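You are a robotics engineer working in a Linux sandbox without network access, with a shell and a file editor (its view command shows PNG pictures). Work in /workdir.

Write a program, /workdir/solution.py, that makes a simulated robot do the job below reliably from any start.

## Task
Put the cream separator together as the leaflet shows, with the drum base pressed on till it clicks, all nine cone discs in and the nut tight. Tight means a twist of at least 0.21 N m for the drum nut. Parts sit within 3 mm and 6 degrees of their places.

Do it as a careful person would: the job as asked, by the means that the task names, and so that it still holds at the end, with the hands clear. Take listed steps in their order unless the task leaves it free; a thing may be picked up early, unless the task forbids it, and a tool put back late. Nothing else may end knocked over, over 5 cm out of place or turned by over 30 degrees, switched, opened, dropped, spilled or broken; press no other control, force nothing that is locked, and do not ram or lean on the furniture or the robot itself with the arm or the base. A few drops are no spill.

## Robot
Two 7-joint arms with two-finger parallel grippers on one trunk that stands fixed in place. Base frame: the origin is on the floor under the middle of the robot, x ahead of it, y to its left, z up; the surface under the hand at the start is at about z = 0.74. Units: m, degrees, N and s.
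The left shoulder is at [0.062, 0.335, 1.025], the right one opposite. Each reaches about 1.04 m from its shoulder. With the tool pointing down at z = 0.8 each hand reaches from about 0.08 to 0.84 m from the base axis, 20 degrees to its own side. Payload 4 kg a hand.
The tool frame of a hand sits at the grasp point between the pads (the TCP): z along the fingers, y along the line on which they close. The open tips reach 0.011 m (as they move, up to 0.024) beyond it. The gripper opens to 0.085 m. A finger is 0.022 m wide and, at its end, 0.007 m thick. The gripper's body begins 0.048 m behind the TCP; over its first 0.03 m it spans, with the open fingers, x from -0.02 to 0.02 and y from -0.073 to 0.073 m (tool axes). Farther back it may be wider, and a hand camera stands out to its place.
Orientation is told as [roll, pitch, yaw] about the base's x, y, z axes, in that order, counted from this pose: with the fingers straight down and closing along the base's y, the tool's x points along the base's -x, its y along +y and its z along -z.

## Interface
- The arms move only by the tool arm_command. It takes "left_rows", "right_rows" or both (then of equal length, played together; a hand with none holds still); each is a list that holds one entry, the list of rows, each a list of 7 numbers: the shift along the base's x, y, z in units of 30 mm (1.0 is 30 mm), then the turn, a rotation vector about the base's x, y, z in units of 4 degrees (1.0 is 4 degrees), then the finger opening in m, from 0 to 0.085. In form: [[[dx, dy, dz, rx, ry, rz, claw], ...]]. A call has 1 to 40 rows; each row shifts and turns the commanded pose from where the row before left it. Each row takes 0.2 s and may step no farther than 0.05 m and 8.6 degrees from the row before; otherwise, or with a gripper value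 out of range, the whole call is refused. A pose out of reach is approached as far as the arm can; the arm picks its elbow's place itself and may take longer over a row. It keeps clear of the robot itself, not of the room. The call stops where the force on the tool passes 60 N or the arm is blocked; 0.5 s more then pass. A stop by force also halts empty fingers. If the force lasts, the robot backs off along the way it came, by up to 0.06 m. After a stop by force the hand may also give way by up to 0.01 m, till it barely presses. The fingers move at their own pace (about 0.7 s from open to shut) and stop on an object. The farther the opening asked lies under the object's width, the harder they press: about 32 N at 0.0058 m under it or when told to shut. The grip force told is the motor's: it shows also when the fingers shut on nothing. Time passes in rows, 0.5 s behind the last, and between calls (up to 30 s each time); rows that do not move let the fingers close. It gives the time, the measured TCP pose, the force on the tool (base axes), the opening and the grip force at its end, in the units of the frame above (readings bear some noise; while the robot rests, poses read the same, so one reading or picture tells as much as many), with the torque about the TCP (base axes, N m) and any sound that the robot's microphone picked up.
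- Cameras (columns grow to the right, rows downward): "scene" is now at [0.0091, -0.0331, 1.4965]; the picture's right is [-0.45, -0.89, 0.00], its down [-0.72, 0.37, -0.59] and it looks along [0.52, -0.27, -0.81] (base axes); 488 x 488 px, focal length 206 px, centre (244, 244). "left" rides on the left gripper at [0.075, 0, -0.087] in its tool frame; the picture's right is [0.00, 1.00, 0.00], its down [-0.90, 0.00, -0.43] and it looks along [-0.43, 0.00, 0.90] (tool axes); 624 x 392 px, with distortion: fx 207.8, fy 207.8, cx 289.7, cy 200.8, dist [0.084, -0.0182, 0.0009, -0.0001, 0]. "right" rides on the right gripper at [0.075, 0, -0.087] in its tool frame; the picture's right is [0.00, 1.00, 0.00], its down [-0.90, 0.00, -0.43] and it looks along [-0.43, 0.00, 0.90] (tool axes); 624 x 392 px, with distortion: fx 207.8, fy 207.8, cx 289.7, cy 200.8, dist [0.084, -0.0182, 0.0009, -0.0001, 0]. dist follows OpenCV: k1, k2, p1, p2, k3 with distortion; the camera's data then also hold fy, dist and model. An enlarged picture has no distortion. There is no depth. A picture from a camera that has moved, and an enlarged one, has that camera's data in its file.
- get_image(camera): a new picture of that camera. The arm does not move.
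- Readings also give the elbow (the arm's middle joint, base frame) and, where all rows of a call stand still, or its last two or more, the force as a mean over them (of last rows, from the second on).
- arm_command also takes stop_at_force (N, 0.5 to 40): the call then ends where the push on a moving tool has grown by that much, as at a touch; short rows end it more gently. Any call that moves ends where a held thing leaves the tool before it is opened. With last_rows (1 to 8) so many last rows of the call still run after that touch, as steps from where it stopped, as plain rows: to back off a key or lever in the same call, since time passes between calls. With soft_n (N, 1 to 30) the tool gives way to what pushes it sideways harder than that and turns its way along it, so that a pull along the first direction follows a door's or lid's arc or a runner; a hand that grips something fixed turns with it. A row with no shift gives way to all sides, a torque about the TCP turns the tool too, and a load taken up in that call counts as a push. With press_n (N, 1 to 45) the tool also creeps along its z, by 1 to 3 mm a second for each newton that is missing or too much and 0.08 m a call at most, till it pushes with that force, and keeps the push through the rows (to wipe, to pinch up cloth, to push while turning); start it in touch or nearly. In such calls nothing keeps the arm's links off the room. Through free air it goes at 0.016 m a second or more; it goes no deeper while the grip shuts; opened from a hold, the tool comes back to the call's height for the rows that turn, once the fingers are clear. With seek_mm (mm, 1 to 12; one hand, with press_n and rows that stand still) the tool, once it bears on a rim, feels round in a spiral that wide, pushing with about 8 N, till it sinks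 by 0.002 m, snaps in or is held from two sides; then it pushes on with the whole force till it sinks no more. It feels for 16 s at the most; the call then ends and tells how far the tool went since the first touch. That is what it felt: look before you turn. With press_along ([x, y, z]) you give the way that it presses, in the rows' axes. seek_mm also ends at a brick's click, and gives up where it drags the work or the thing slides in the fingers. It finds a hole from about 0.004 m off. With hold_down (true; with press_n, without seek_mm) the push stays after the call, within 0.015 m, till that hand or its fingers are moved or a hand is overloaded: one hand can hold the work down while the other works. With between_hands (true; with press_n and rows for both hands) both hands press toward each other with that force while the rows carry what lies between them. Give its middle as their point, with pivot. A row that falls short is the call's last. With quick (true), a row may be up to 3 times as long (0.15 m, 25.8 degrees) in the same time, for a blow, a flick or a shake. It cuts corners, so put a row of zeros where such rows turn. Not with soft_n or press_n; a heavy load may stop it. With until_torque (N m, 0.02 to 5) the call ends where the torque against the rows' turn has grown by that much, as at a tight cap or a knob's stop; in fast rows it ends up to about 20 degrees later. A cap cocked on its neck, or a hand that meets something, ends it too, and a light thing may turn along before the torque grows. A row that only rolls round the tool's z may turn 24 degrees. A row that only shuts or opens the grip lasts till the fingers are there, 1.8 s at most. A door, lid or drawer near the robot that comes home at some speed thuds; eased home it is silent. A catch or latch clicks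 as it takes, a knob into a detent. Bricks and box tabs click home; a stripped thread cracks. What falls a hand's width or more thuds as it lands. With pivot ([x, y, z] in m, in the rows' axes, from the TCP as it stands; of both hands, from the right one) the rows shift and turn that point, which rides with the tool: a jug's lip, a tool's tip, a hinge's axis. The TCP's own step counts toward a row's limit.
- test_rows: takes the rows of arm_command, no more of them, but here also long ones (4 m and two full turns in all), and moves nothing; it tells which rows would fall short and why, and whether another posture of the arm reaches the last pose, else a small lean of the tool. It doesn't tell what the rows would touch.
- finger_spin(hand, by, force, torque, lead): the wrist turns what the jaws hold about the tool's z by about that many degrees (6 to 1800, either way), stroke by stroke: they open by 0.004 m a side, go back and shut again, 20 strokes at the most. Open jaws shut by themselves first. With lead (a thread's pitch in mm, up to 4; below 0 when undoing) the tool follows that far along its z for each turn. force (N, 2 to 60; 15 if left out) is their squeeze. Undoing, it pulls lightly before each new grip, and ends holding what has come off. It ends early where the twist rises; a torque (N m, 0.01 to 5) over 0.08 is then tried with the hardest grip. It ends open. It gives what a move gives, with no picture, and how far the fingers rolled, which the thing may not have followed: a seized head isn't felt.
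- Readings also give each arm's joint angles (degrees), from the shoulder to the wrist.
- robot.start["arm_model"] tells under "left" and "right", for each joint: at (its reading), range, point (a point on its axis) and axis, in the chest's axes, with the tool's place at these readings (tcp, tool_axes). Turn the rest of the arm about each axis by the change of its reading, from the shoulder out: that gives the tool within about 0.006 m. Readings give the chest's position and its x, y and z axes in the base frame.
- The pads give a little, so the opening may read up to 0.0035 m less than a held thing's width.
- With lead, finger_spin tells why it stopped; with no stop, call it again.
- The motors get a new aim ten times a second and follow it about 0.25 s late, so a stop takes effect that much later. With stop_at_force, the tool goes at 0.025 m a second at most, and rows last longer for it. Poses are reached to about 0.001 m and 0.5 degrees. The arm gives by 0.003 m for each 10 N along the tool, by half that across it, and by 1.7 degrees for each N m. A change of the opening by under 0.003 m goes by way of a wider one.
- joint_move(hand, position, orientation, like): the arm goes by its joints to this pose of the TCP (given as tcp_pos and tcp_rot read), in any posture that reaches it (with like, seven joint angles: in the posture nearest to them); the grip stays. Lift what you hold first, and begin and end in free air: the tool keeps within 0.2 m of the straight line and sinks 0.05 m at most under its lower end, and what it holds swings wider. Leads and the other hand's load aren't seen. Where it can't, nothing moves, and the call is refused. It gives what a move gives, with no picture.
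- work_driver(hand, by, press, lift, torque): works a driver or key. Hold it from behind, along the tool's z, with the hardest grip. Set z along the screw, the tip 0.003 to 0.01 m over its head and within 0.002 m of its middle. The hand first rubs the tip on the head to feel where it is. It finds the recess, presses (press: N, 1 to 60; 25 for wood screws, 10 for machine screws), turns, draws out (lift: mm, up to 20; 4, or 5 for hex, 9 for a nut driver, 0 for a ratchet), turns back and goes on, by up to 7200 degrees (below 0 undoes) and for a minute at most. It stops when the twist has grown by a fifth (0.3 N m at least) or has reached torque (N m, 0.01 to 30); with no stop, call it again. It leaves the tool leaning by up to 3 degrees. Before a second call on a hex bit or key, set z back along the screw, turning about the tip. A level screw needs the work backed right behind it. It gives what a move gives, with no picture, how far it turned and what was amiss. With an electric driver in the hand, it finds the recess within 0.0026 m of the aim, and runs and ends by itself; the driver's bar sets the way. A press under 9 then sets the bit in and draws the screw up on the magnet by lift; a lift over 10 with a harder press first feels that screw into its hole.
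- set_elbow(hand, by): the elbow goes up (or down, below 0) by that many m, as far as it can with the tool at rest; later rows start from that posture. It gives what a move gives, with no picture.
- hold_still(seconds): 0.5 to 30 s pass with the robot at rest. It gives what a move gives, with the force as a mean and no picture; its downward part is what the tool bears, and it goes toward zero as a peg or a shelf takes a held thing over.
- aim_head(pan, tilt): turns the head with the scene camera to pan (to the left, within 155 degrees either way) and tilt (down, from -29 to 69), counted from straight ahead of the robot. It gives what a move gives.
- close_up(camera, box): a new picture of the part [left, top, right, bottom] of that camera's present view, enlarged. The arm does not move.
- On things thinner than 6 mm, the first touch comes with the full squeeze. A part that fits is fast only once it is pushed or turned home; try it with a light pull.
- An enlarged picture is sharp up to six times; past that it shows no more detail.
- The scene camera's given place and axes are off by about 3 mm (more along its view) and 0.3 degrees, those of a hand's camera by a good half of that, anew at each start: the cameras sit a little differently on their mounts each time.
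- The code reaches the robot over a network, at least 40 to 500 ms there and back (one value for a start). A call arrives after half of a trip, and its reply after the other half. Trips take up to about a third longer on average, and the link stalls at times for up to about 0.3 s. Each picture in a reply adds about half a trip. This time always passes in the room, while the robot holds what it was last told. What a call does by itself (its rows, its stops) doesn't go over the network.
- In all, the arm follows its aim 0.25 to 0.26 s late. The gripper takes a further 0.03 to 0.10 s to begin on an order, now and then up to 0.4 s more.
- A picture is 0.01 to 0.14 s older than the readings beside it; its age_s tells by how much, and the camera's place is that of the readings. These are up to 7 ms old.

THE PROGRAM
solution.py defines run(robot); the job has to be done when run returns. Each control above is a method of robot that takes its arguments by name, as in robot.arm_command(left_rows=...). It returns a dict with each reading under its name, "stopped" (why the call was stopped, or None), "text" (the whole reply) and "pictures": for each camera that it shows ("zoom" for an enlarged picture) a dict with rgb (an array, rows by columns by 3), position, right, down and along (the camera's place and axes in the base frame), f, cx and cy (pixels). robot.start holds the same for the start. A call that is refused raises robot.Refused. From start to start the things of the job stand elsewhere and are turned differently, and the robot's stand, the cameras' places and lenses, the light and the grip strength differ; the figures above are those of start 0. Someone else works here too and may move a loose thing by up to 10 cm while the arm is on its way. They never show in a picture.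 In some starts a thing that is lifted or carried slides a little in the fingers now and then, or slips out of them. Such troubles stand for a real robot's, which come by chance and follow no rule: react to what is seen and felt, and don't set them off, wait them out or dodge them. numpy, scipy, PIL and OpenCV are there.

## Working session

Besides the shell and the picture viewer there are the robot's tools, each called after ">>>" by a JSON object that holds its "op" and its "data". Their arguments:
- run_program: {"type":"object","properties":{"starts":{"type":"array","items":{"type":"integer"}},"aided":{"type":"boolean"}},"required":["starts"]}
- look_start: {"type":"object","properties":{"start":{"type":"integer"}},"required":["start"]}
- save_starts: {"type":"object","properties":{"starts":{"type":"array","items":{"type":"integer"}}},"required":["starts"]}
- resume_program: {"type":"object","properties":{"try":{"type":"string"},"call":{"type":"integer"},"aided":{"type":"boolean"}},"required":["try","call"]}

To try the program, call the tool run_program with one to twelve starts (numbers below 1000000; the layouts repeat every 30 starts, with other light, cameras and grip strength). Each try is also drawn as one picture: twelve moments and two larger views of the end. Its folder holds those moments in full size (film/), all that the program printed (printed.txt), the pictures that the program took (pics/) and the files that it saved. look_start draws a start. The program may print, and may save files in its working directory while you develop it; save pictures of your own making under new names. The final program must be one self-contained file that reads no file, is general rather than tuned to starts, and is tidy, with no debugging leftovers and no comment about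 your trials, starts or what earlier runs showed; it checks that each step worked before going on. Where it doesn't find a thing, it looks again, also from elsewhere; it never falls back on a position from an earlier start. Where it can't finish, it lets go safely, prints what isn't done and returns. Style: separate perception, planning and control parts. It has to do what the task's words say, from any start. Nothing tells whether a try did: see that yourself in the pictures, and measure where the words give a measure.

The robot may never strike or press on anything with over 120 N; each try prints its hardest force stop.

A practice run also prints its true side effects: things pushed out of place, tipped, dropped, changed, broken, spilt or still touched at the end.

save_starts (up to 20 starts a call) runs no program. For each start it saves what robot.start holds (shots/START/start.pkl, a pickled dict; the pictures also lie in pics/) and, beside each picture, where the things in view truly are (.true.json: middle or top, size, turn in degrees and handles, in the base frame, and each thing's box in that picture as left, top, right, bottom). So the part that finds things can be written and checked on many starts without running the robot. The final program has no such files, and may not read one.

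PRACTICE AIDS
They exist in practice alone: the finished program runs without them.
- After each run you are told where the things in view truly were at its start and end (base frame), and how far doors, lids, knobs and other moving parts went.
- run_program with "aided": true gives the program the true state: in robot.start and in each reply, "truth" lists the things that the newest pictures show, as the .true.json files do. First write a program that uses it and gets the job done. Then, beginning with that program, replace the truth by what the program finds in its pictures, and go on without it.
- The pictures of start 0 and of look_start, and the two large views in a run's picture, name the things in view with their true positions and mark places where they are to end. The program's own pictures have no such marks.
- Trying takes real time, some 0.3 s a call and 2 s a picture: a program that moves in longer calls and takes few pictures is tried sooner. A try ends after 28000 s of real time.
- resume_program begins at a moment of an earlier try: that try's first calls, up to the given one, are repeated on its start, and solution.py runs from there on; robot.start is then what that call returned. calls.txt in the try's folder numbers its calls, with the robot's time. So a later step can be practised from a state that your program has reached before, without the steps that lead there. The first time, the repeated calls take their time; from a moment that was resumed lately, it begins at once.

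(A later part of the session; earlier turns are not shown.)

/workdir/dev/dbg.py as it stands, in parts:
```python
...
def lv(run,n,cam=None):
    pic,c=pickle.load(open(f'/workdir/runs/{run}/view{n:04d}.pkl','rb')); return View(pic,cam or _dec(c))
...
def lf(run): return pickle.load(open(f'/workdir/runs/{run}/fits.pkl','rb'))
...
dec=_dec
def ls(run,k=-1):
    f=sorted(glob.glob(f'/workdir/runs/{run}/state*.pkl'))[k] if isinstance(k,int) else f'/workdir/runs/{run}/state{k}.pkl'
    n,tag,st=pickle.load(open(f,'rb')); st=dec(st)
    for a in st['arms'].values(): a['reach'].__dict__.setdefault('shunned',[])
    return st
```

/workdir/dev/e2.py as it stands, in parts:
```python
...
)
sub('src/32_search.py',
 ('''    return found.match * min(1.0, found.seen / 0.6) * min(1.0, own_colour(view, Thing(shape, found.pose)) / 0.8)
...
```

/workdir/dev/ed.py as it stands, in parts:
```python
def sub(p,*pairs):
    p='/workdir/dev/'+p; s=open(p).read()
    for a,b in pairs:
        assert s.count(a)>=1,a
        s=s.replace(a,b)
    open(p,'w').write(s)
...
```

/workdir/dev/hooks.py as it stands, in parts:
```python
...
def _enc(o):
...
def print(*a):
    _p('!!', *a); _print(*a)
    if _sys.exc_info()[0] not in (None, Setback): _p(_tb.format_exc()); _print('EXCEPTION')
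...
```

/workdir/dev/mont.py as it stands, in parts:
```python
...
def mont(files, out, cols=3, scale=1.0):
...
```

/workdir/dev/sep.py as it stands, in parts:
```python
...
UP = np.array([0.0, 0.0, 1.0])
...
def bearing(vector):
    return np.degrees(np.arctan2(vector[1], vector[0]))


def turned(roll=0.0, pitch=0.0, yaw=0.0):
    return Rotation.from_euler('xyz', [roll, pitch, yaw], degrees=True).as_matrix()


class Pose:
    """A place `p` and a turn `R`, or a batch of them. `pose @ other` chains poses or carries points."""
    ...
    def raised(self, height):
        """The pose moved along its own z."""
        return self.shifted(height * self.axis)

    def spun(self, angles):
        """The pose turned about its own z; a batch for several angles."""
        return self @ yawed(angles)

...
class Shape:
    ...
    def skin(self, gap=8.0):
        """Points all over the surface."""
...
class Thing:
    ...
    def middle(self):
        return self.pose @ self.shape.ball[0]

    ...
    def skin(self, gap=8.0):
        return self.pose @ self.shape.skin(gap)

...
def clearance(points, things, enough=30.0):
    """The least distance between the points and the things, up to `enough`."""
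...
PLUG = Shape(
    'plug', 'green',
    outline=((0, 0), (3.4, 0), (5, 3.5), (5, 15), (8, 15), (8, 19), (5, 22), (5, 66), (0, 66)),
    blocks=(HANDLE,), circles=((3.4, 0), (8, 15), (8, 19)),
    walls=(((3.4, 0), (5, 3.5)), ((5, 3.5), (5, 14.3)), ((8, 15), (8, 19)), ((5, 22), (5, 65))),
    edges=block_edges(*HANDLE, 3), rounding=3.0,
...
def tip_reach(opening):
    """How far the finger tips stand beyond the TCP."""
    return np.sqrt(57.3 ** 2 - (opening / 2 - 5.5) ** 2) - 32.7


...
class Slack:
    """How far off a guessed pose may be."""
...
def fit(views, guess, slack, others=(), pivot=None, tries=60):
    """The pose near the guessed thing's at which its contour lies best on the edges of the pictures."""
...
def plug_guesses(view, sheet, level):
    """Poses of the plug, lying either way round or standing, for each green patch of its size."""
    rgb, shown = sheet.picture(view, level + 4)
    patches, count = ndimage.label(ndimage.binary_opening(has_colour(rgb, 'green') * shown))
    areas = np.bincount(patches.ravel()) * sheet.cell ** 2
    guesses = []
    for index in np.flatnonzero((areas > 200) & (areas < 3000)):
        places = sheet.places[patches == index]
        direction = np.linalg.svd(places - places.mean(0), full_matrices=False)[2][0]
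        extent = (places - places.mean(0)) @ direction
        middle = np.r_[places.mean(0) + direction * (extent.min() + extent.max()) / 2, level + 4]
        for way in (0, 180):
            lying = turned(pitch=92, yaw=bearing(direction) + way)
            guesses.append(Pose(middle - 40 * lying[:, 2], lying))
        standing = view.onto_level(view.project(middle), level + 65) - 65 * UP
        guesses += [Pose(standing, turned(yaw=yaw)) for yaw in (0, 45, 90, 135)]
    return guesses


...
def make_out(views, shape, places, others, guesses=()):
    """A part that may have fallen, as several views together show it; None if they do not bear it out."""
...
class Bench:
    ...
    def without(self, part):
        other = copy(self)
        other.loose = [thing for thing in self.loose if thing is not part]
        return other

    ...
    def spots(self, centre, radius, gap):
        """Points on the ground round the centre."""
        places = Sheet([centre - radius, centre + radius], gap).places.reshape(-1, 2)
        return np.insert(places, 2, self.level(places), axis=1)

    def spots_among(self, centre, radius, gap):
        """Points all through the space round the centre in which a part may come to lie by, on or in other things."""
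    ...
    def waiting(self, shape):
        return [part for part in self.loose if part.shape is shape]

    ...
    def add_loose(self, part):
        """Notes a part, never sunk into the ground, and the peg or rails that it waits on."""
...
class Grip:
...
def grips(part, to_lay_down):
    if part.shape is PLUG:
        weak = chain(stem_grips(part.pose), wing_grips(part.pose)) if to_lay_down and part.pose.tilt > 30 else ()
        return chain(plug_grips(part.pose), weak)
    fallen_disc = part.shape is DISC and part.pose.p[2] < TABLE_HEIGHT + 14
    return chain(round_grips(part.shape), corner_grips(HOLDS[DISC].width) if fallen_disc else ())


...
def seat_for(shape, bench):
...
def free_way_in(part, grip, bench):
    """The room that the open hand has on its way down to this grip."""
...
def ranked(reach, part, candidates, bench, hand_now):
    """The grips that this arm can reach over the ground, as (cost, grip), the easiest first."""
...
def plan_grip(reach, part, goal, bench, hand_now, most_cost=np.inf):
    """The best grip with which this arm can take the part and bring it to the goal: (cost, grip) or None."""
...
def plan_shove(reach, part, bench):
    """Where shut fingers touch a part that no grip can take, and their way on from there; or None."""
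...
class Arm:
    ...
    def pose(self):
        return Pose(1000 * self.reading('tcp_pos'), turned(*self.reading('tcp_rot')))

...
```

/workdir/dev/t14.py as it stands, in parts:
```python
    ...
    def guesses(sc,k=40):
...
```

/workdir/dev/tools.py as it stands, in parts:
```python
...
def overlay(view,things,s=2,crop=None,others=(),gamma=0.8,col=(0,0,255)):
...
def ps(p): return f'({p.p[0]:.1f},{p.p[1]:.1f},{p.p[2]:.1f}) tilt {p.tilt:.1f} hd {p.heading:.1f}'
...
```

View /workdir/v/a.png

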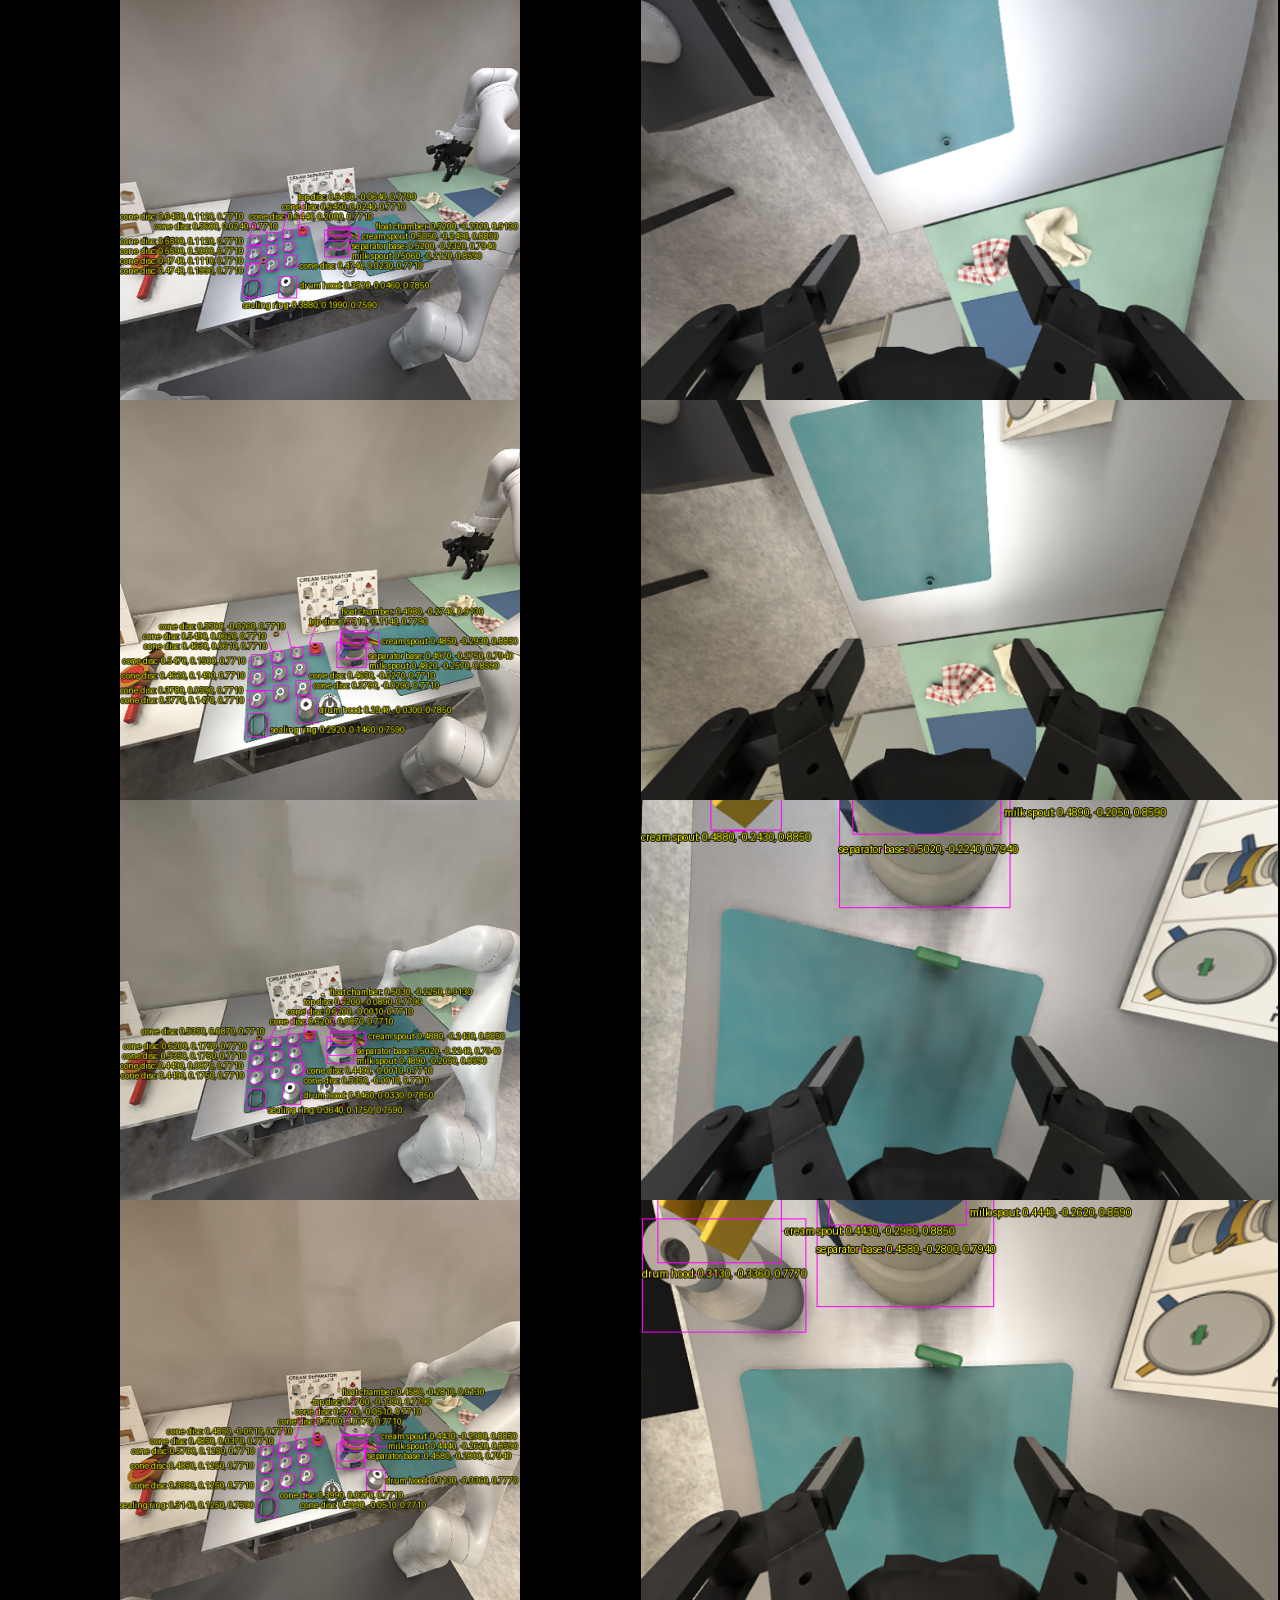

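```bash
cd /workdir/dev; sed -n 1,400p src/40_planning.py
```

```text
# ======================================================================================================
# Planning
# ======================================================================================================

UPPER_ARM, FOREARM, WRIST = 420.0, 314.0, 309.0
WIDE_OPEN = 85.0
HOVER = 70.0  # how far off a part the hand has its last look at it
WITHDRAWN = 130.0  # how far off the other hand it turns on its side for a handover


class Reach:
    """What an arm can do with its elbow up."""

    def __init__(self, shoulder):
        self.shoulder = shoulder
        self.shunned = []  # poses of the hand that have just let it down

    def joints(self, hand):
        """The ways from the shoulder to the elbow and to the wrist."""
        to_wrist = hand.p + WRIST * hand.axis - self.shoulder
        span, along = np.linalg.norm(to_wrist, axis=-1, keepdims=True), unit(to_wrist)
        ahead = (UPPER_ARM ** 2 - FOREARM ** 2 + span ** 2) / (2 * span)
        aside = np.sqrt(np.maximum(UPPER_ARM ** 2 - ahead ** 2, 0))
        return along * ahead + unit(UP - along * along[..., 2:]) * aside, to_wrist

    def strain(self, hand):
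        """How near the arm is to its limits with the hand at this pose.

        It is infinite beyond them, near the other shoulder, and where the arm has been let down twice.
        """
        elbow, wrist = self.joints(hand)
        hinge = np.cross(wrist - elbow, -hand.axis)
        shares = np.abs([(np.linalg.norm(wrist, axis=-1) - 497) / 227,
                         (angle_between(wrist - elbow, -hand.axis) - 64) / 50,
                         angle_between(hinge, np.cross(UP, wrist)) / 120,
                         angle_between(hinge, -hand.R[..., 1]) / 165,
                         240 / np.linalg.norm(wrist + self.shoulder * (0, 2, 0), axis=-1)])
        doubt = sum(4 * np.exp(-((hand.p - other.p) ** 2).sum(-1) / 60 ** 2 - ((hand.R - other.R) ** 2).sum((-2, -1)))
                    for other in self.shunned)
        return np.where((shares.max(0) < 1) & (doubt < 6), (shares ** 8).sum(0) + doubt, np.inf)

    def faults(self, hands):
        """How ill a way through these poses suits the arm. With the elbow over it, the shoulder may wind up."""
        elbow, wrist = self.joints(hands)
        outward = (elbow * unit(wrist * (1, 1, 0))).sum(-1)
        return 20 * np.isinf(self.strain(hands)).sum() + (outward < 40).sum()

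    def winding(self, hand, wrist_roll=0.0):
        """The hand's yaw, counted on so that the last joint never has to pass its stop between two poses."""
        middle = bearing(hand.p + WRIST * hand.axis - self.shoulder) + 180 + wrist_roll
        return middle + wrapped(bearing(hand.R[:, 1]) - 90 - middle)


class Bench:
    """What stands where."""

    def __init__(self):
        self.table = Thing(TABLE, Pose(TABLE_HEIGHT * UP))
        self.mats, self.fixtures, self.loose, self.stack = [], [], [], []

    @property
    def ground(self):
        return [self.table, *self.mats]

    def standing(self, *but):
        return [thing for thing in self.fixtures + self.loose + self.stack if thing not in but]

    def obstacles(self, *but):
        return self.ground + self.standing(*but)

    def without(self, part):
        other = copy(self)
        other.loose = [thing for thing in self.loose if thing is not part]
        return other

    def over_stack(self, place):
        return np.linalg.norm((place - self.stack[0].pose.p)[:2]) < 65

    def level(self, places):
        """The height of the table or mat at these places."""
        probes = np.insert(np.asarray(places, float)[..., :2], 2, TABLE_HEIGHT + MAT_THICKNESS / 2, axis=-1)
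        return TABLE_HEIGHT + MAT_THICKNESS * np.any([mat.distance(probes) < 0 for mat in self.mats], axis=0)

    def spots(self, centre, radius, gap):
        """Points on the ground round the centre."""
        places = Sheet([centre - radius, centre + radius], gap).places.reshape(-1, 2)
        return np.insert(places, 2, self.level(places), axis=1)

    def spots_among(self, centre, radius, gap):
        """Points all through the space round the centre in which a part may come to lie by, on or in other things."""
        ground = self.spots(centre, radius, gap)
        ground = ground[np.linalg.norm((ground - centre)[:, :2], axis=1) < radius]
        tops = np.max([top_of([thing]) * (np.linalg.norm((ground - thing.middle)[:, :2], axis=1) < thing.radius + 15)
                       for thing in self.stack + self.loose], axis=0)
        levels = [ground + height * UP for height in np.arange(gap, 270, gap)]
        return np.concatenate([ground, *(level[np.abs(level[:, 2] - tops + 46) < 48] for level in levels)])

    @property
    def hiders(self):
        """The big things behind which others may be hidden."""
        return self.stack + [thing for thing in self.fixtures if thing.shape is LEAFLET]

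    def waiting(self, shape):
        return [part for part in self.loose if part.shape is shape]

    def stacked(self, shape):
        return [thing for thing in self.stack if thing.shape is shape]

    @property
    def to_mount(self):
        return ORDER[len(self.stack[1:]):]

    def add_loose(self, part):
        """Notes a part, never sunk into the ground, and the peg or rails that it waits on."""
        points = part.skin()
        height = (points[:, 2] - self.level(points)).min()
        part.pose = part.pose.shifted(max(-height, 0) * UP)
        self.loose.append(part)
        if part.shape in RAISED and 4 < height < 30 and self.mats and clearance(part.pose.p[None], self.fixtures) > 20:
            mat = min(self.mats, key=lambda mat: np.linalg.norm(mat.pose.p - part.pose.p))
            self.fixtures.append(Thing(RAILS if part.shape is RING else PEG, Pose(part.pose.p, mat.pose.R)))

    def move_stack(self, member, pose):
        """Moves the stack over the table so that this member of it comes to the pose."""
        motion = yawed(pose.heading, pose.p * (1, 1, 0)) @ yawed(member.pose.heading, member.pose.p * (1, 1, 0)).inverse
        for thing in self.stack:
            thing.pose = motion @ thing.pose


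def top_of(things):
    return max(thing.skin()[:, 2].max() for thing in things)


def hand_points(opening, load=None):
    """Points all over the hand, and over what it holds, in the hand's frame."""
    return np.concatenate([fingers(round(opening)).skin(4.0), PALM.skin(14.0)] + ([load.skin()] if load else []))


def hand_body(hand, opening):
    return [Thing(fingers(round(opening)), hand), Thing(PALM, hand)]


@dataclass
class Hold:
    """Where the fingers take a part: across `width`, with their tips at height `tips`, never under `floor`.

    They open by `play` more than that, and may stay higher by `spare` where something is in their way.
    """
    width: float
    tips: float
    floor: float
    play: float
    most_lean: float = 40.0
    off_axis: float = 0.0
    spare: float = 0.0


HOLDS = {
    DRUM: Hold(16, 64, 50, 24), RING: Hold(70, -5, -7.5, 12, most_lean=30, spare=5.2),
    DISC: Hold(58, -9, -14.5, 14, spare=7.6), TOP_DISC: Hold(28, 15.5, 13.5, 16), HOOD: Hold(38, 62.5, 60.5, 16),
    NUT: Hold(32.2, 2.5, 2, 12, spare=4), CHAMBER: Hold(68.8, 15, 12.5, 14),
    FLOAT: Hold(14, 13.8, 13.3, 16, most_lean=30), BOWL: Hold(2.6, 50, 47, 13, most_lean=20, off_axis=73.9),
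    MILK_SPOUT: Hold(4.0, 21, 20, 13, most_lean=20, off_axis=53.7),
    CREAM_SPOUT: Hold(4.0, 21, 20, 13, most_lean=20, off_axis=53.7)}


# Where else a part can be taken, however it lies: the height, the distance from the axis, the width,
# and how steep the line is on which the fingers close.
PINCHES = {
    DRUM: ((40, 0, 16, 0), (6, 0, 77.6, 0)),
    RING: ((1.75, 0, 70, 0), (1.75, 32.4, 3.5, 90)),
    **dict.fromkeys((DISC, TOP_DISC), ((1, 0, 58, 0), (2.8, 25.2, 3.6, 53))),
    HOOD: ((10, 0, 68.9, 0), (30, 0, 68.9, 0), (8, 32.4, 4, 0)),
    NUT: ((6, 0, 32.2, 0), (6, 12, 12.1, 90)),
    **dict.fromkeys(SPOUTS, ((25, 53.7, 4, 0), (10, 48, 14.5, 0))),
    CHAMBER: ((23, 0, 68.8, 0), (1.5, 49.4, 2.9, 0), (5, 49, 10, 90)),
    FLOAT: ((3, 0, 57.8, 0), (5.5, 22, 11, 90)),
    BOWL: ((57, 73.9, 2.6, 0), (4, 0, 78.6, 0))}


@dataclass
class Grip:
    hand: Pose  # in the part's frame
    width: float
    opening: float
    cost: float
    spare: float = 0.0
    grounded: bool = False  # whether the finger tips go down to the ground


def round_grips(shape):
    hold = HOLDS[shape]
    for lean in np.arange(0, hold.most_lean + 1, 10):
        contact = max(hold.tips + 4, hold.floor + 4 * np.cos(np.radians(lean)) + 11 * np.sin(np.radians(lean)))
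        for side, yaw in product({hold.off_axis, -hold.off_axis}, ALL_ROUND):
            hand = Pose().spun(yaw) @ Pose((0, side, contact), turned(pitch=lean)).raised(tip_reach(hold.width) - 4)
            yield Grip(hand, hold.width, hold.width + hold.play, lean / 10, hold.spare)
            if hold.tips < 0:
                rise = -hold.tips - 3
                yield Grip(hand.shifted(rise * UP), hold.width, hold.width + 7, lean / 10 + 3, hold.spare - rise)


def plug_grips(pose):
    """A standing plug is pinched from above; a lying one is taken aslant, by its handle or its stem."""
    if pose.tilt < 30:
        for lean, yaw in product((0, 15, 30), (90, 270)):
            hand = Pose().spun(yaw) @ Pose((0, 0, 70), turned(pitch=lean)).raised(tip_reach(10))
            yield Grip(hand, 10.0, 28.0, lean / 10)
        return
    top_up = Pose().spun(0 if pose.R[2, 0] > 0 else 180)
    by_handle = [(slant, 34, 61, 0) for slant in (35, 45, 60, 75, 90, 105)]
    by_stem = [(slant, 10, 35, 1) for slant in (35, 45, 90, 105)]
    for (slant, width, place, cost), flip in product(by_handle + by_stem, (0, 180)):
        tips = (11 * abs(np.cos(np.radians(slant))) - 5, 0, place + slant / 9)
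        hand = top_up @ Pose(tips, turned(pitch=slant)).raised(tip_reach(width)).spun(flip)
        lean = (pose @ hand).tilt
        yield Grip(hand, width, width + 12, cost + lean / 30 + max(slant - 45, 0) / 45 + flip / 180, spare=3.5)


def stem_grips(pose):
    """A plug that lies awkwardly, as in the bowl, can be moved by the very finger tips, anywhere along its stem."""
    places = ((14, 16), (18, 16), (22, 16), (32, 10), (42, 10), (52, 10))
    for (place, width), slant, roll, flip in product(places, (60, 75, 90, 105, 125), (-12, 0, 12), (0, 180)):
        tips = Pose((6 * abs(np.cos(np.radians(slant))) - 3, 0, place), turned(pitch=slant))
        hand = Pose().spun(bearing(pose.R[2]) + roll) @ tips.raised(tip_reach(width)).spun(flip)
        yield Grip(hand, width, width + 6, 5 + (pose @ hand).tilt / 30 + abs(roll) / 20)


def wing_grips(pose):
    """A plug that lies along the side of something can be moved by the outer wing of its handle."""
    for side, lean, flip in product((1, -1), (35, 45), (0, 180)):
        corner = Pose((-5, 19 * side, 74), turned(pitch=90, yaw=lean * side)).spun(90)
        hand = Pose().spun(0 if pose.R[2, 0] > 0 else 180) @ corner @ Pose((-11 * side, 0, tip_reach(18)))
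        yield Grip(hand.spun(flip), 18.0, 27.0, 6.0, spare=2.0)


def corner_grips(width):
    """The thin rim of a disc that lies on the ground is best taken by the corners of leaning fingers."""
    for lean, yaw in product((30, 40), ALL_ROUND):
        corner = Pose().spun(yaw) @ Pose(-5 * UP, turned(pitch=lean))
        yield Grip(corner @ Pose((-11, 0, tip_reach(width))), width, width + 7, lean / 30, spare=6.0)


def grips(part, to_lay_down):
    if part.shape is PLUG:
        weak = chain(stem_grips(part.pose), wing_grips(part.pose)) if to_lay_down and part.pose.tilt > 30 else ()
        return chain(plug_grips(part.pose), weak)
    fallen_disc = part.shape is DISC and part.pose.p[2] < TABLE_HEIGHT + 14
    return chain(round_grips(part.shape), corner_grips(HOLDS[DISC].width) if fallen_disc else ())


def rescue_grips(part):
    """Grips from above on a part that has fallen over."""
    for (height, off_axis, width, slope), lean, depth in product(PINCHES[part.shape], range(-180, 180, 15), (4, 8)):
        for side in (1, -1) if off_axis else (1,):
            pinch = Pose((0, side * off_axis, height), turned(roll=side * slope) @ turned(pitch=lean))
            hands = Pose().spun(ALL_ROUND + bearing(part.pose.R[2])) @ pinch.raised(tip_reach(width) - depth)
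            for hand, there in zip(hands, part.pose @ hands):
                skew = abs(there.R[2, 1])
                if there.tilt < 55 and skew < 0.8:
                    opening = min(width + 12 + 2 * depth * skew * bool(slope), WIDE_OPEN)
                    yield Grip(hand, width, opening, there.tilt / 30 + skew + 4 / depth + bool(slope), spare=2.0)


def over_ground(grip, part, bench):
    """The grip, raised where the shut fingers would go into the ground; None if that takes too much."""
    hand = part.pose @ grip.hand
    if hand.p[2] > TABLE_HEIGHT + 45 and hand.tilt < 45:
        return grip
    tips = hand @ np.concatenate([fingers(round(opening)).skin(4.0) for opening in (grip.width, grip.opening)])
    depth = (bench.level(tips) - tips[:, 2]).max()
    if depth < -1.2:
        return grip
    if depth > grip.spare + 2.2:
        return None
    return replace(grip, hand=part.pose.inverse @ hand.shifted(depth * UP), opening=min(grip.opening, grip.width + 9),
                   cost=grip.cost + 2 * max(depth - grip.spare, 0), grounded=True)


@dataclass
class Goal:
    """Where a part is to be set down from above."""
    base: Thing  # what it comes to rest on, or is guided by
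    choices: Pose  # the poses that it may have, in the frame of the base
    entry: float  # the height over them at which it may first touch
    staging: float  # a height over them at which it is clear of everything
    most_lean: float = 90.0  # of the hand
    turnable: bool = False  # whether the part may also go in any way round, to be turned there

    @property
    def poses(self):
        return self.base.pose @ self.choices

    @property
    def any_way_round(self):
        return replace(self, choices=self.choices[0].spun(ALL_ROUND))


# For each part: the part that guides it, its height on that when seated, and when it may first touch.
SEATS = {
    DRUM: (HOUSING, 61.2, 78), RING: (DRUM, 5.2, 50), DISC: (DRUM, 13.1, 85), TOP_DISC: (DRUM, 12.2, 85),
    HOOD: (DRUM, 8.5, 65), NUT: (DRUM, 81.4, 96), MILK_SPOUT: (HOUSING, 103.1, 140),
    CREAM_SPOUT: (MILK_SPOUT, 26.0, 33), CHAMBER: (CREAM_SPOUT, 26.0, 33), FLOAT: (CHAMBER, 10.2, 37),
    BOWL: (CHAMBER, 27.0, 37), PLUG: (BOWL, 10.0, 26)}
DISC_PITCH = 4.0
HEADINGS = {MILK_SPOUT: [-50], CREAM_SPOUT: [50], PLUG: [0, 180]}  # from the label's, as the leaflet shows them
MOST_LEANS = {NUT: 3.0, PLUG: 80.0}  # of the hand at the seat
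CENTRED = (CREAM_SPOUT, CHAMBER, FLOAT, BOWL)  # parts with play, of which some is used to keep to the separator's axis
CENTRING = 0.7


def seat_for(shape, bench):
    guide_shape, height, entry = SEATS[shape]
    guide = bench.stacked(guide_shape)[0]
    if shape in (DISC, TOP_DISC):
        height += DISC_PITCH * len(bench.stacked(DISC))
    headings = np.add(HEADINGS.get(shape, ALL_ROUND), bench.stack[0].pose.heading - guide.pose.heading)
    staging = top_of(bench.stack) + 22 - guide.pose.p[2] - height
    inward = guide.pose.inverse @ bench.stack[0].pose.p * (1, 1, 0)
    place = height * UP + unit(inward) * min(np.linalg.norm(inward), CENTRING) * (shape in CENTRED)
    return Goal(guide, yawed(headings, place), entry - height, staging, MOST_LEANS.get(shape, 90.0), shape is PLUG)


def resting_place(shape, pose, bench):
    """The goal of putting a part down in this pose."""
    spins = [0] if shape in HEADINGS or pose.tilt > 10 else ALL_ROUND
    return Goal(bench.table, bench.table.pose.inverse @ pose.spun(spins), 20.0, 45.0)


def headroom(points, place, bench):
    """The room that a hand has on its way down past the tall things, if it goes to a place beside the stack."""
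    heights = () if bench.over_stack(place) else range(45, 270, 25)
    return min((clearance(points + height * UP, bench.hiders, 17) for height in heights), default=17.0)


def way_out(points, place, bench):
    """How a hand at a low place has to shift, away from the stack, to be clear of what overhangs it."""
    if bench.stack and place[2] < TABLE_HEIGHT + 90:
        for shift in np.outer((0, 25, 50, 75), unit((place - bench.stack[0].pose.p) * (1, 1, 0))):
            if headroom(points + shift, place, bench) > 7:
                return shift
    return np.zeros(3)


def plan_setting(reach, goal, load, opening, bench, hand_now):
    """The best of the goal's poses for this load, as (cost, index), or None."""
    hands = goal.poses @ load.pose.inverse
    costs = (reach.strain(hands) + reach.strain(hands.shifted(goal.staging * UP))
             + angle_between(hands.R[..., 1], hand_now.R[:, 1]) / 180)
    costs[hands.tilt > goal.most_lean] = np.inf
    others = [thing for thing in bench.standing(*bench.stack) if thing.shape not in (PEG, RAILS)]
    points = hand_points(opening)
    for index in np.argsort(costs):
        if np.isinf(costs[index]):
            break
        hand = hands[index]
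        if (clearance(hand @ points, others, 8) > 6 and clearance(hand.raised(11) @ points, bench.ground, 3) > -5
                and headroom(hand @ points, goal.poses.p[index], bench) > 8):
            return costs[index], index
    return None


def free_way_in(part, grip, bench):
    """The room that the open hand has on its way down to this grip."""
    pose = part.pose @ grip.hand
    hand = pose @ hand_points(grip.opening)
    points = np.concatenate([hand + height * UP for height in (0, 6, 12, 20, 30)])
    if (clearance(points, [part], 3) < 0.4 or clearance(points + 2 * UP, bench.ground, 3) < 0
            or clearance(pose @ fingers(round(grip.width)).skin(4.0), [part], 3) < -1.6):
        return 0.0
    room = clearance(points, bench.standing(part), 12)
    if room > 0 and (aside := way_out(hand, pose.p, bench)).any():
        points = np.concatenate([hand + (HOVER - 15) * UP, hand + 30 * UP + aside / 2, hand + 30 * UP + aside])
        return min(room, clearance(points, bench.standing(part), 2.5))
    return min(room, headroom(hand, part.middle, bench) - 5)


def ranked(reach, part, candidates, bench, hand_now):
    """The grips that this arm can reach over the ground, as (cost, grip), the easiest first."""
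    candidates = list(filter(None, (over_ground(grip, part, bench) for grip in candidates)))
    if not candidates:
        return []
    hands = part.pose @ batch([grip.hand for grip in candidates])
    costs = ([grip.cost for grip in candidates] + reach.strain(hands) + reach.strain(hands.shifted(HOVER * UP))
             + angle_between(hands.R[..., 1], hand_now.R[:, 1]) / 180)
    return [(costs[index], candidates[index]) for index in np.argsort(costs) if np.isfinite(costs[index])]


def can_carry(reach, start, end, points, bench):
    """Whether a clear way between these poses of the hand stays within the arm's reach."""
    legs = plan_route(reach, start, end, reach.winding(end) - reach.winding(start), points, bench.obstacles(), True)
    return bool(legs) and np.isinf(reach.strain(batch([pose for leg in legs for pose in way_along(*leg)]))).sum() < 2


def plan_grip(reach, part, goal, bench, hand_now, most_cost=np.inf):
    """The best grip with which this arm can take the part and bring it to the goal: (cost, grip) or None."""
    bench, best = bench.without(part), None
    for cost, grip in ranked(reach, part, grips(part, goal.base is bench.table), bench, hand_now):
        if cost >= most_cost:
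            break
```

```bash
cd /workdir/dev; cp -r src ../v/src_029; sed -n 400,520p src/40_planning.py; cat t35.py
```

```text
            break
        hand, load = part.pose @ grip.hand, Thing(part.shape, grip.hand.inverse)
        setting = plan_setting(reach, goal, load, grip.width + 8, bench, hand)
        if setting and cost + setting[0] < most_cost and (room := free_way_in(part, grip, bench)) > 1.5:
            cost += setting[0] + 6 / room - 0.5
            staged = goal.poses[setting[1]].shifted(goal.staging * UP) @ grip.hand
            if cost < most_cost and can_carry(reach, hand, staged, hand_points(grip.width, load), bench):
                most_cost, best = cost, (cost, grip)
    return best


def can_swing(reach, hand, points, bench):
    """Whether the hand can turn about its TCP from upright to this pose."""
    poses = sweep(hand.aligned(UP), hand, 0, np.linspace(0, 1, 13))
    return (all(np.isfinite(reach.strain(pose)) for pose in poses)
            and all(clearance(pose @ points, bench.obstacles(), 21) > 20 for pose in poses[::-2]))


def meeting_poses(giver, taker, giving, taking):
    """Poses of a part in the air at which two arms can reach these hand poses on it, the easiest first."""
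    level = Pose().aligned(taking.axis - giving.axis).R.T
    side = np.sign(taker.shoulder[1])
    turns = np.array([turned(yaw=yaw) @ turned(roll=-90 * side) @ turned(yaw=spin) @ level
                      for yaw, spin in product((-25, 0, 25), ALL_ROUND)])
    places = np.array(list(product((380, 470), (-240, -120, 0, 120), (900, 980, 1060, 1140))))
    poses = Pose(np.repeat(places, len(turns), axis=0), np.tile(turns, (len(places), 1, 1)))
    costs = poses.p[:, 2] / 150
    for reach, hands in ((giver, poses @ giving), (taker, poses @ taking)):
        costs = costs + reach.strain(hands) + reach.strain(hands.raised(WITHDRAWN))
        costs[hands.tilt > 105] = np.inf
    return [poses[index] for index in np.argsort(costs)[:150] if np.isfinite(costs[index])]


def plan_handover(giver, taker, load, width, goal, bench):
    """Where the load is passed on, and the other hand's grip that gets it to the goal: (pose, grip) or None."""
    giving, options = load.pose.inverse, []
    for grip in round_grips(load.shape):
        points = grip.hand @ np.concatenate([hand_points(grip.opening), fingers(round(grip.width)).skin(4.0)])
        ways = [points + back * way for back in (0, 15, 40) for way in (grip.hand.axis, -giving.axis)]
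        room = clearance(np.concatenate(ways), hand_body(giving, width) + hand_body(giving, width + 10), 15)
        if room > 4:
            options.append((grip.cost + 20 / room, grip))
    onward = (grip for _, grip in sorted(options, key=lambda option: option[0])
              if plan_setting(taker, goal, Thing(load.shape, grip.hand.inverse), grip.width + 8, bench, Pose()))
    for grip in islice(onward, 6):
        for pose in meeting_poses(giver, taker, giving, grip.hand):
            if all(can_swing(reach, (pose @ hand).raised(back), hand_points(70, Thing(load.shape, hand.inverse)), bench)
                   for (reach, hand), back in product(((giver, giving), (taker, grip.hand)), (0, WITHDRAWN))):
                return pose, grip
    return None


def plan_rescue(giver, taker, part, goal, bench, hand_now):
    """A grip with which one arm can take a fallen part and pass it to the other: (cost, grip) or None."""
    bench, options = bench.without(part), []
    for cost, grip in ranked(giver, part, rescue_grips(part), bench, hand_now):
        room = free_way_in(part, grip, bench)
        if room > 1.5:
            options.append((cost + 6 / room, grip))
        if len(options) > 20:
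            break
    for cost, grip in sorted(options, key=lambda option: option[0])[::4]:
        if plan_handover(giver, taker, Thing(part.shape, grip.hand.inverse), grip.width, goal, bench):
            return cost, grip
    return None


def lowest_release(hand, openings, bench):
    """How far over this pose the hand has to stay to be clear of the stack and the ground, or None."""
    tips = hand @ np.concatenate([fingers(round(opening)).skin(4.0) for opening in openings])
    skin = np.concatenate([thing.skin() for thing in bench.stack])
    for height in np.arange(0, 60, 1.0):
        if (clearance(tips + height * UP, bench.stack + bench.ground, 3) > 0.5
                and Thing(PALM, hand.shifted(height * UP)).distance(skin).min() > 3):
            return height
    return None


def plan_nudge(reach, part, seat):
    """Where shut fingers touch the high side of a part that hangs over its seat, and their drag; or None."""
    offset = (part.pose.p - seat.p) * (1, 1, 0)
    outward = unit(offset - 30 * part.pose.axis * (1, 1, 0))
    tips = seat.p * (1, 1, 0) + outward * np.clip(offset @ outward + 31, 33, 38) + top_of([part]) * UP
    hands = yawed(bearing(outward) + np.array([-10, 0, 10, 170, 180, 190]), tips + tip_reach(0) * UP)
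    costs = reach.strain(hands) + (0.2, 0, 0.2, 0.2, 0, 0.2)
    drag = -outward * np.clip(offset @ outward + 1, 2.5, tips @ outward - seat.p @ outward - 29.5)
    return (hands[np.argmin(costs)], drag) if np.isfinite(costs.min()) else None


def plan_shove(reach, part, bench):
    """Where shut fingers touch a part that no grip can take, and their way on from there; or None."""
    others, skin = bench.standing(part), part.skin(4.0)
    prop = min(others, key=lambda thing: thing.distance(skin).min())
    away = unit((part.middle - prop.pose.p) * (1, 1, 0))
    for point in skin[np.argsort(-skin @ (UP + away))[:80:4]]:
        drop = np.clip(point[2] - bench.level(point) - 4, 0, 20)
        for hand in (yawed(bearing(away) + yaw, point + 4 * away + tip_reach(0) * UP) for yaw in (0, 180, 20, 160)):
            way = 32 * away - drop * UP
            points = np.concatenate([hand.shifted(share * way) @ hand_points(0) for share in (0, 0.25, 0.5, 1)])
            if (reach.strain(hand) < 1.5 and clearance(points, others, 3) > 1
                    and headroom(hand @ hand_points(0), part.middle, bench) > 1):
                return hand, way
    return None


def free_places(part, attitude, bench, near):
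    """Poses with this attitude in which the part could lie well clear of the rest, at some places near a point."""
    lying = Pose(-attitude @ part.shape.ball[0] * (part.shape is PLUG), attitude)
    lying.p[2] = -(part.shape.skin() @ attitude[2]).min()
    width = np.hypot(*(lying @ part.shape.skin())[:, :2].T).max() + 6
    outline = cv2.convexHull(np.concatenate([mat.skin(100.0) for mat in bench.mats])[:, :2].astype(np.float32))

    def free(spot):
        cover = spot + np.concatenate([round_points(radius, 10, 24) for radius in (width, width / 2, 0)])
        return (cv2.pointPolygonTest(outline, tuple(spot[:2]), True) > width and (bench.level(cover) == spot[2]).all()
                and clearance(cover, bench.standing(part), 40) > 20 and clearance(cover, bench.stack[:1], 70) > 50)

    spots = []
    for spot in sorted(bench.spots(near, 480.0, 30.0), key=lambda spot: np.linalg.norm(spot - near)):
        if len(spots) < 6 and all(np.linalg.norm(spot - other) > 65 for other in spots) and free(spot):
            spots.append(spot)
"""Plugs lying near the housing: how many have a grip for laying elsewhere?"""
from dbg import *
from collections import Counter
import sep, time, warnings; warnings.simplefilter('ignore')
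def cases(run,n,seed=0):
    st=[x for x in (ls(run,k) for k in range(-1,-9,-1)) if x['bench'].to_mount==(PLUG,)][-1]; b=st['bench']; b.loose=[]; rng=np.random.default_rng(seed); c=b.stack[0].pose.p; k=0
    while k<n:
        a=rng.uniform(0,360); r=rng.uniform(72,135); R=turned(yaw=rng.uniform(0,360))@turned(pitch=92.7)
        if np.cos(np.radians(a+90))<-0.3: continue
        p=Pose(c+turned(yaw=a)@(r,0,0)-R@(0,0,41),R); part=Thing(PLUG,p); S=part.skin(); part.pose=p.shifted((b.level(S)-S[:,2]).max()*UP)
        if clearance(part.skin(),b.stack)<0: continue
        k+=1; yield st,b,part,r,a
if __name__=='__main__':
  for run in sys.argv[1:]:
    for st,b,part,r,a in cases(run,30):
        A=st['arms']; ok=[]
        for s in ('right','left'):
            G=ranked(A[s]['reach'],part,grips(part,True),b,A[s]['aim']); ok.append(dict(Counter(round(g.width) for _,g in G if free_way_in(part,g,b)>1.5)))
        out=unit((part.middle-b.stack[0].pose.p)*(1,1,0))
        print(f'r{r:.0f} a{a:.0f} handle-out {angle_between(part.pose.axis,out):.0f} gap {clearance(part.skin(),b.stack):.0f}',ok,flush=True)
```

```bash
cd /workdir/dev; sed -n 520,545p src/40_planning.py; cat > p7.py <<'E'
from ed import *
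sub('src/32_search.py',
('''    """Poses of the plug, lying either way round or standing, for each green patch of its size."""''',
 '''    """Poses of the plug, lying flat or on edge either way round, or standing, for each green patch of its size."""'''),
('''        for way in (0, 180):
            lying = turned(pitch=92, yaw=bearing(direction) + way)
            guesses.append(Pose(middle - 40 * lying[:, 2], lying))
''','''        for way, (tilt, spin, rise) in product((0, 180), ((92, 0, 0), (80, 90, 4))):
            lying = turned(pitch=tilt, yaw=bearing(direction) + way) @ turned(yaw=spin)
            guesses.append(Pose(middle + rise * UP - 40 * lying[:, 2], lying))
'''))
sub('src/40_planning.py',
('''        for lean, yaw in product((0, 15, 30), (90, 270)):
            hand = Pose().spun(yaw) @ Pose((0, 0, 70), turned(pitch=lean)).raised(tip_reach(10))
            yield Grip(hand, 10.0, 28.0, lean / 10)
        return
    top_up = Pose().spun(0 if pose.R[2, 0] > 0 else 180)
    by_handle = [(slant, 34, 61, 0) for slant in (35, 45, 60, 75, 90, 105)]
''','''        for lean, (yaw, width, cost), flip in product((0, 15, 30), ((90, 10, 0), (0, 34, 3)), (0, 180)):
            hand = Pose().spun(yaw + flip) @ Pose((0, 0, 70), turned(pitch=lean)).raised(tip_reach(width))
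            yield Grip(hand, width, width + 18, cost + lean / 10)
        return
    quarters = round(bearing(pose.R[2]) / 90)  # odd where the handle stands on edge
    top_up = Pose().spun(90 * quarters)
    by_handle = [(slant, 10 if quarters % 2 else 34, 61, 0) for slant in (35, 45, 60, 75, 90, 105)]
'''))
E
python3 p7.py; cat > t37.py <<'E'
"""Re-run the plug search on saved views"""
from dbg import *
import sep,warnings; warnings.simplefilter('ignore')
ims=[]
for run in sys.argv[1:]:
    F=[f for f in lf(run) if dec(f['guess']).shape is PLUG and 'make_out' in f['where']]
    st=[x for x in (ls(run,k) for k in range(-1,-4,-1))][-1]; b=st['bench']; b.loose=[]
    seen=[]; got=False
    for f in F:
        if f['views'] in seen: continue
        seen.append(f['views'])
        if len(seen)>5: break
        V=[lv(run,n) for n in f['views']]
        for v,c in zip(V,f['cams']): v.camera=dec(c)
        g=dec(f['guess']); t=time.time()
        if len(V)==2: p=make_out(V,PLUG,b.spots(g.middle,20.,2.),b.hiders,[g.pose])
        else: p=make_out(V,PLUG,b.spots_among(np.r_[g.middle[:2],740],100.,4.5),b.hiders)
        print(run,f['views'],f'{time.time()-t:.0f}s',p and (ps(p.pose),round(bearing(p.pose.R[2])),round(fit(V,p,Slack(1,1,1),b.hiders).match,2),round(np.linalg.norm((p.middle-b.stack[0].pose.p)[:2]))),flush=True)
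        if not got and (p or len(seen)==5):
            ims+=[overlay(v,[p or g],crop=300,others=b.hiders) for v in V[:2]]; got=True
            if p: pickle.dump(_enc(p) if 0 else (p.pose.p,p.pose.R),open(f'/workdir/v/{run}.pkl','wb'))
mont(ims,'/workdir/v/a.png',4)
E
timeout 500 python3 t37.py 029_start183 029_start185 029_start198
```

```text
            spots.append(spot)
    return [yawed(heading, spot) @ lying for spot in spots
            for heading in (ALL_ROUND[::2] if part.shape in HEADINGS or lying.tilt > 10 else [0])]


def at_rest(part):
    """The attitude in which a part is laid down."""
    if part.shape is PLUG:
        return turned(pitch=92.7) @ turned(yaw=180 * (part.pose.R[2, 0] > 0))
    return np.eye(3)


# Lines of sight in the hand's frame that pass the fingers; the last one passes any load too.
AHEAD, TO_LEFT, TO_RIGHT, BESIDE = unit(np.array([(24, 0, -100), (20, 70, -100), (20, -70, -100), (-8, 75, -100)]))


def plan_view(reach, eye, point, sight, points, bench, hand_now, earlier=()):
    """A pose of the hand, unlike the earlier ones, at which the sight from its camera ends at the point, or None."""
    options = []
    for lean, yaw in product((-15, 0, 15, 30, 45), ALL_ROUND):
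        turn = turned(pitch=lean, yaw=yaw)
        hand = Pose(point - turn @ (eye + sight), turn)
        cost = reach.strain(hand) + abs(lean) / 45 + np.linalg.norm(hand_now.step_to(hand)[3:]) / 180
        for other in earlier:
            cost += 3 * np.exp(-(np.linalg.norm(other.step_to(hand)[3:]) / 70) ** 2)
            cost += 3 * np.exp(-(angle_between(other @ eye - point, hand @ eye - point) / 22) ** 2)
029_start183 [158, 161] 2s ('(606.3,-395.6,745.1) tilt 80.3 hd -118.9', 90, np.float64(0.91), 102)
029_start183 [163, 165, 167] 25s ('(606.7,-395.9,745.7) tilt 80.7 hd -119.0', 90, np.float64(0.82), 102)
029_start183 [180, 182] 1s ('(606.4,-395.6,745.4) tilt 80.1 hd -118.8', 90, np.float64(0.94), 102)
029_start183 [184, 186] 2s ('(606.1,-395.6,745.5) tilt 80.2 hd -118.8', 90, np.float64(0.91), 102)
029_start183 [189, 191, 193, 195, 197, 199] 1s None
029_start185 [127, 130] 2s ('(700.0,-481.4,740.7) tilt 0.1 hd 91.6', 150, np.float64(0.95), 308)
029_start185 [144, 148] 2s ('(592.4,-299.1,740.1) tilt 79.3 hd -81.0', 89, np.float64(0.7), 80)
029_start185 [153, 157, 159] 27s ('(594.5,-298.4,745.5) tilt 80.1 hd -81.5', 90, np.float64(0.86), 80)
029_start185 [172, 174, 176, 178, 180, 182] 1s None
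029_start185 [186, 188] 2s None
029_start198 [146, 149, 152, 154, 156, 158, 161] 1s None
029_start198 [169, 171] 1s None
029_start198 [175, 179] 1s None
029_start198 [181, 184, 186] 13s ('(509.8,-362.2,745.1) tilt 80.5 hd 131.8', 89, np.float64(0.89), 74)
029_start198 [199, 202, 204, 206, 208, 211] 1s None
```

View /workdir/v/a.png

```text
read_image /workdir/v/a.png failed: ret.returncode=1, ret.stderr=b'convert: the picture is 4992x1552 pixels; each side may be at most 4096\n'
```

```bash
cd /workdir/dev; cat > t38.py <<'E'
from dbg import *
from collections import Counter
import sep,warnings; warnings.simplefilter('ignore')
def onedge(p,tilt,hd):
    R=None
    return R
CASES={}
def case(run):
    st=ls(run,-1); b=st['bench']
    if run[-3:] in ('187','194'): part=b.waiting(PLUG)[0]; b.loose=[]
    else:
        b.loose=[]; fn=f'/workdir/v/{run}_pose.pkl'
        if not os.path.exists(fn):
            vs={'183':[180,182],'185':[153,157,159],'198':[181,184,186]}[run[-3:]]
            f=[f for f in lf(run) if f['views']==vs and 'make_out' in f['where']][0]; V=[lv(run,n) for n in vs]
            for v,c in zip(V,f['cams']): v.camera=dec(c)
            g=dec(f['guess']); p=make_out(V,PLUG,b.spots_among(np.r_[g.middle[:2],740],100.,4.5),b.hiders,[g.pose]); pickle.dump((p.pose.p,p.pose.R),open(fn,'wb'))
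            mont([cv2.resize(overlay(v,[p],s=1,others=b.hiders),(480,300)) for v in V],f'/workdir/v/{run}.png',3)
        part=Thing(PLUG,Pose(*pickle.load(open(fn,'rb'))))
    return st,b,part
if __name__=='__main__':
  for run in sys.argv[1:]:
    st,b,part=case(run); b.add_loose(part); A=st['arms']; goal=seat_for(PLUG,b); bw=b.without(part)
    print(run,ps(part.pose),'gap',round(clearance(part.skin(),b.stack),1), 'rel',(part.middle-b.stack[0].pose.p).round(),part.pose.axis)
    for s in ('right','left'):
        G=ranked(A[s]['reach'],part,grips(part,True),bw,A[s]['aim'])
        r=[plan_grip(A[s]['reach'],part,g,b,A[s]['aim']) for g in (goal,goal.any_way_round)]
        print('  ',s,len(G),dict(Counter(round(g.width) for _,g in G if free_way_in(part,g,bw)>1.5)),[x and (round(x[0],1),x[1].width,round((part.pose@x[1].hand).tilt)) for x in r], 'shove',bool(plan_shove(A[s]['reach'],part,b)))
E
timeout 500 python3 t38.py 029_start183 029_start185 029_start198 029_start187 029_start194; python3 -c "
import cv2,numpy as np
cv2.imwrite('/workdir/v/a.png',np.vstack([cv2.imread(f'/workdir/v/029_start{s}.png') for s in (183,185,198)]))"
```

```text
029_start183 (606.4,-395.6,748.0) tilt 80.1 hd -118.9 gap 29.5 rel [-39. -94.  15.] [-0.9  0.5  0.2]
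   right 111 {} [None, None] shove False
   left 8 {} [None, None] shove False
029_start185 (594.5,-298.4,745.6) tilt 80.1 hd -81.5 gap 4.5 rel [ 34. -73.  13.] [-1.  -0.1  0.2]
   right 78 {18: 3, 16: 1} [None, None] shove False
   left 16 {} [None, None] shove False
029_start198 (509.8,-362.2,746.2) tilt 80.5 hd 131.8 gap 1.5 rel [ 43. -60.  13.] [0.7 0.7 0.2]
   right 146 {} [None, None] shove False
   left 0 {} [None, None] shove False
029_start187 (540.7,-337.8,748.0) tilt 0.5 hd 90.2 gap 30.0 rel [  38. -114.   50.] [-0.  0.  1.]
   right 8 {34: 1} [(np.float64(7.5), 34, 30), (np.float64(7.0), 34, 30)] shove True
   left 1 {} [None, None] shove False
029_start194 (478.6,-398.0,740.0) tilt 0.4 hd 74.8 gap 30.0 rel [  21. -118.   42.] [0. 0. 1.]
   right 8 {} [None, None] shove True
   left 0 {} [None, None] shove False
```

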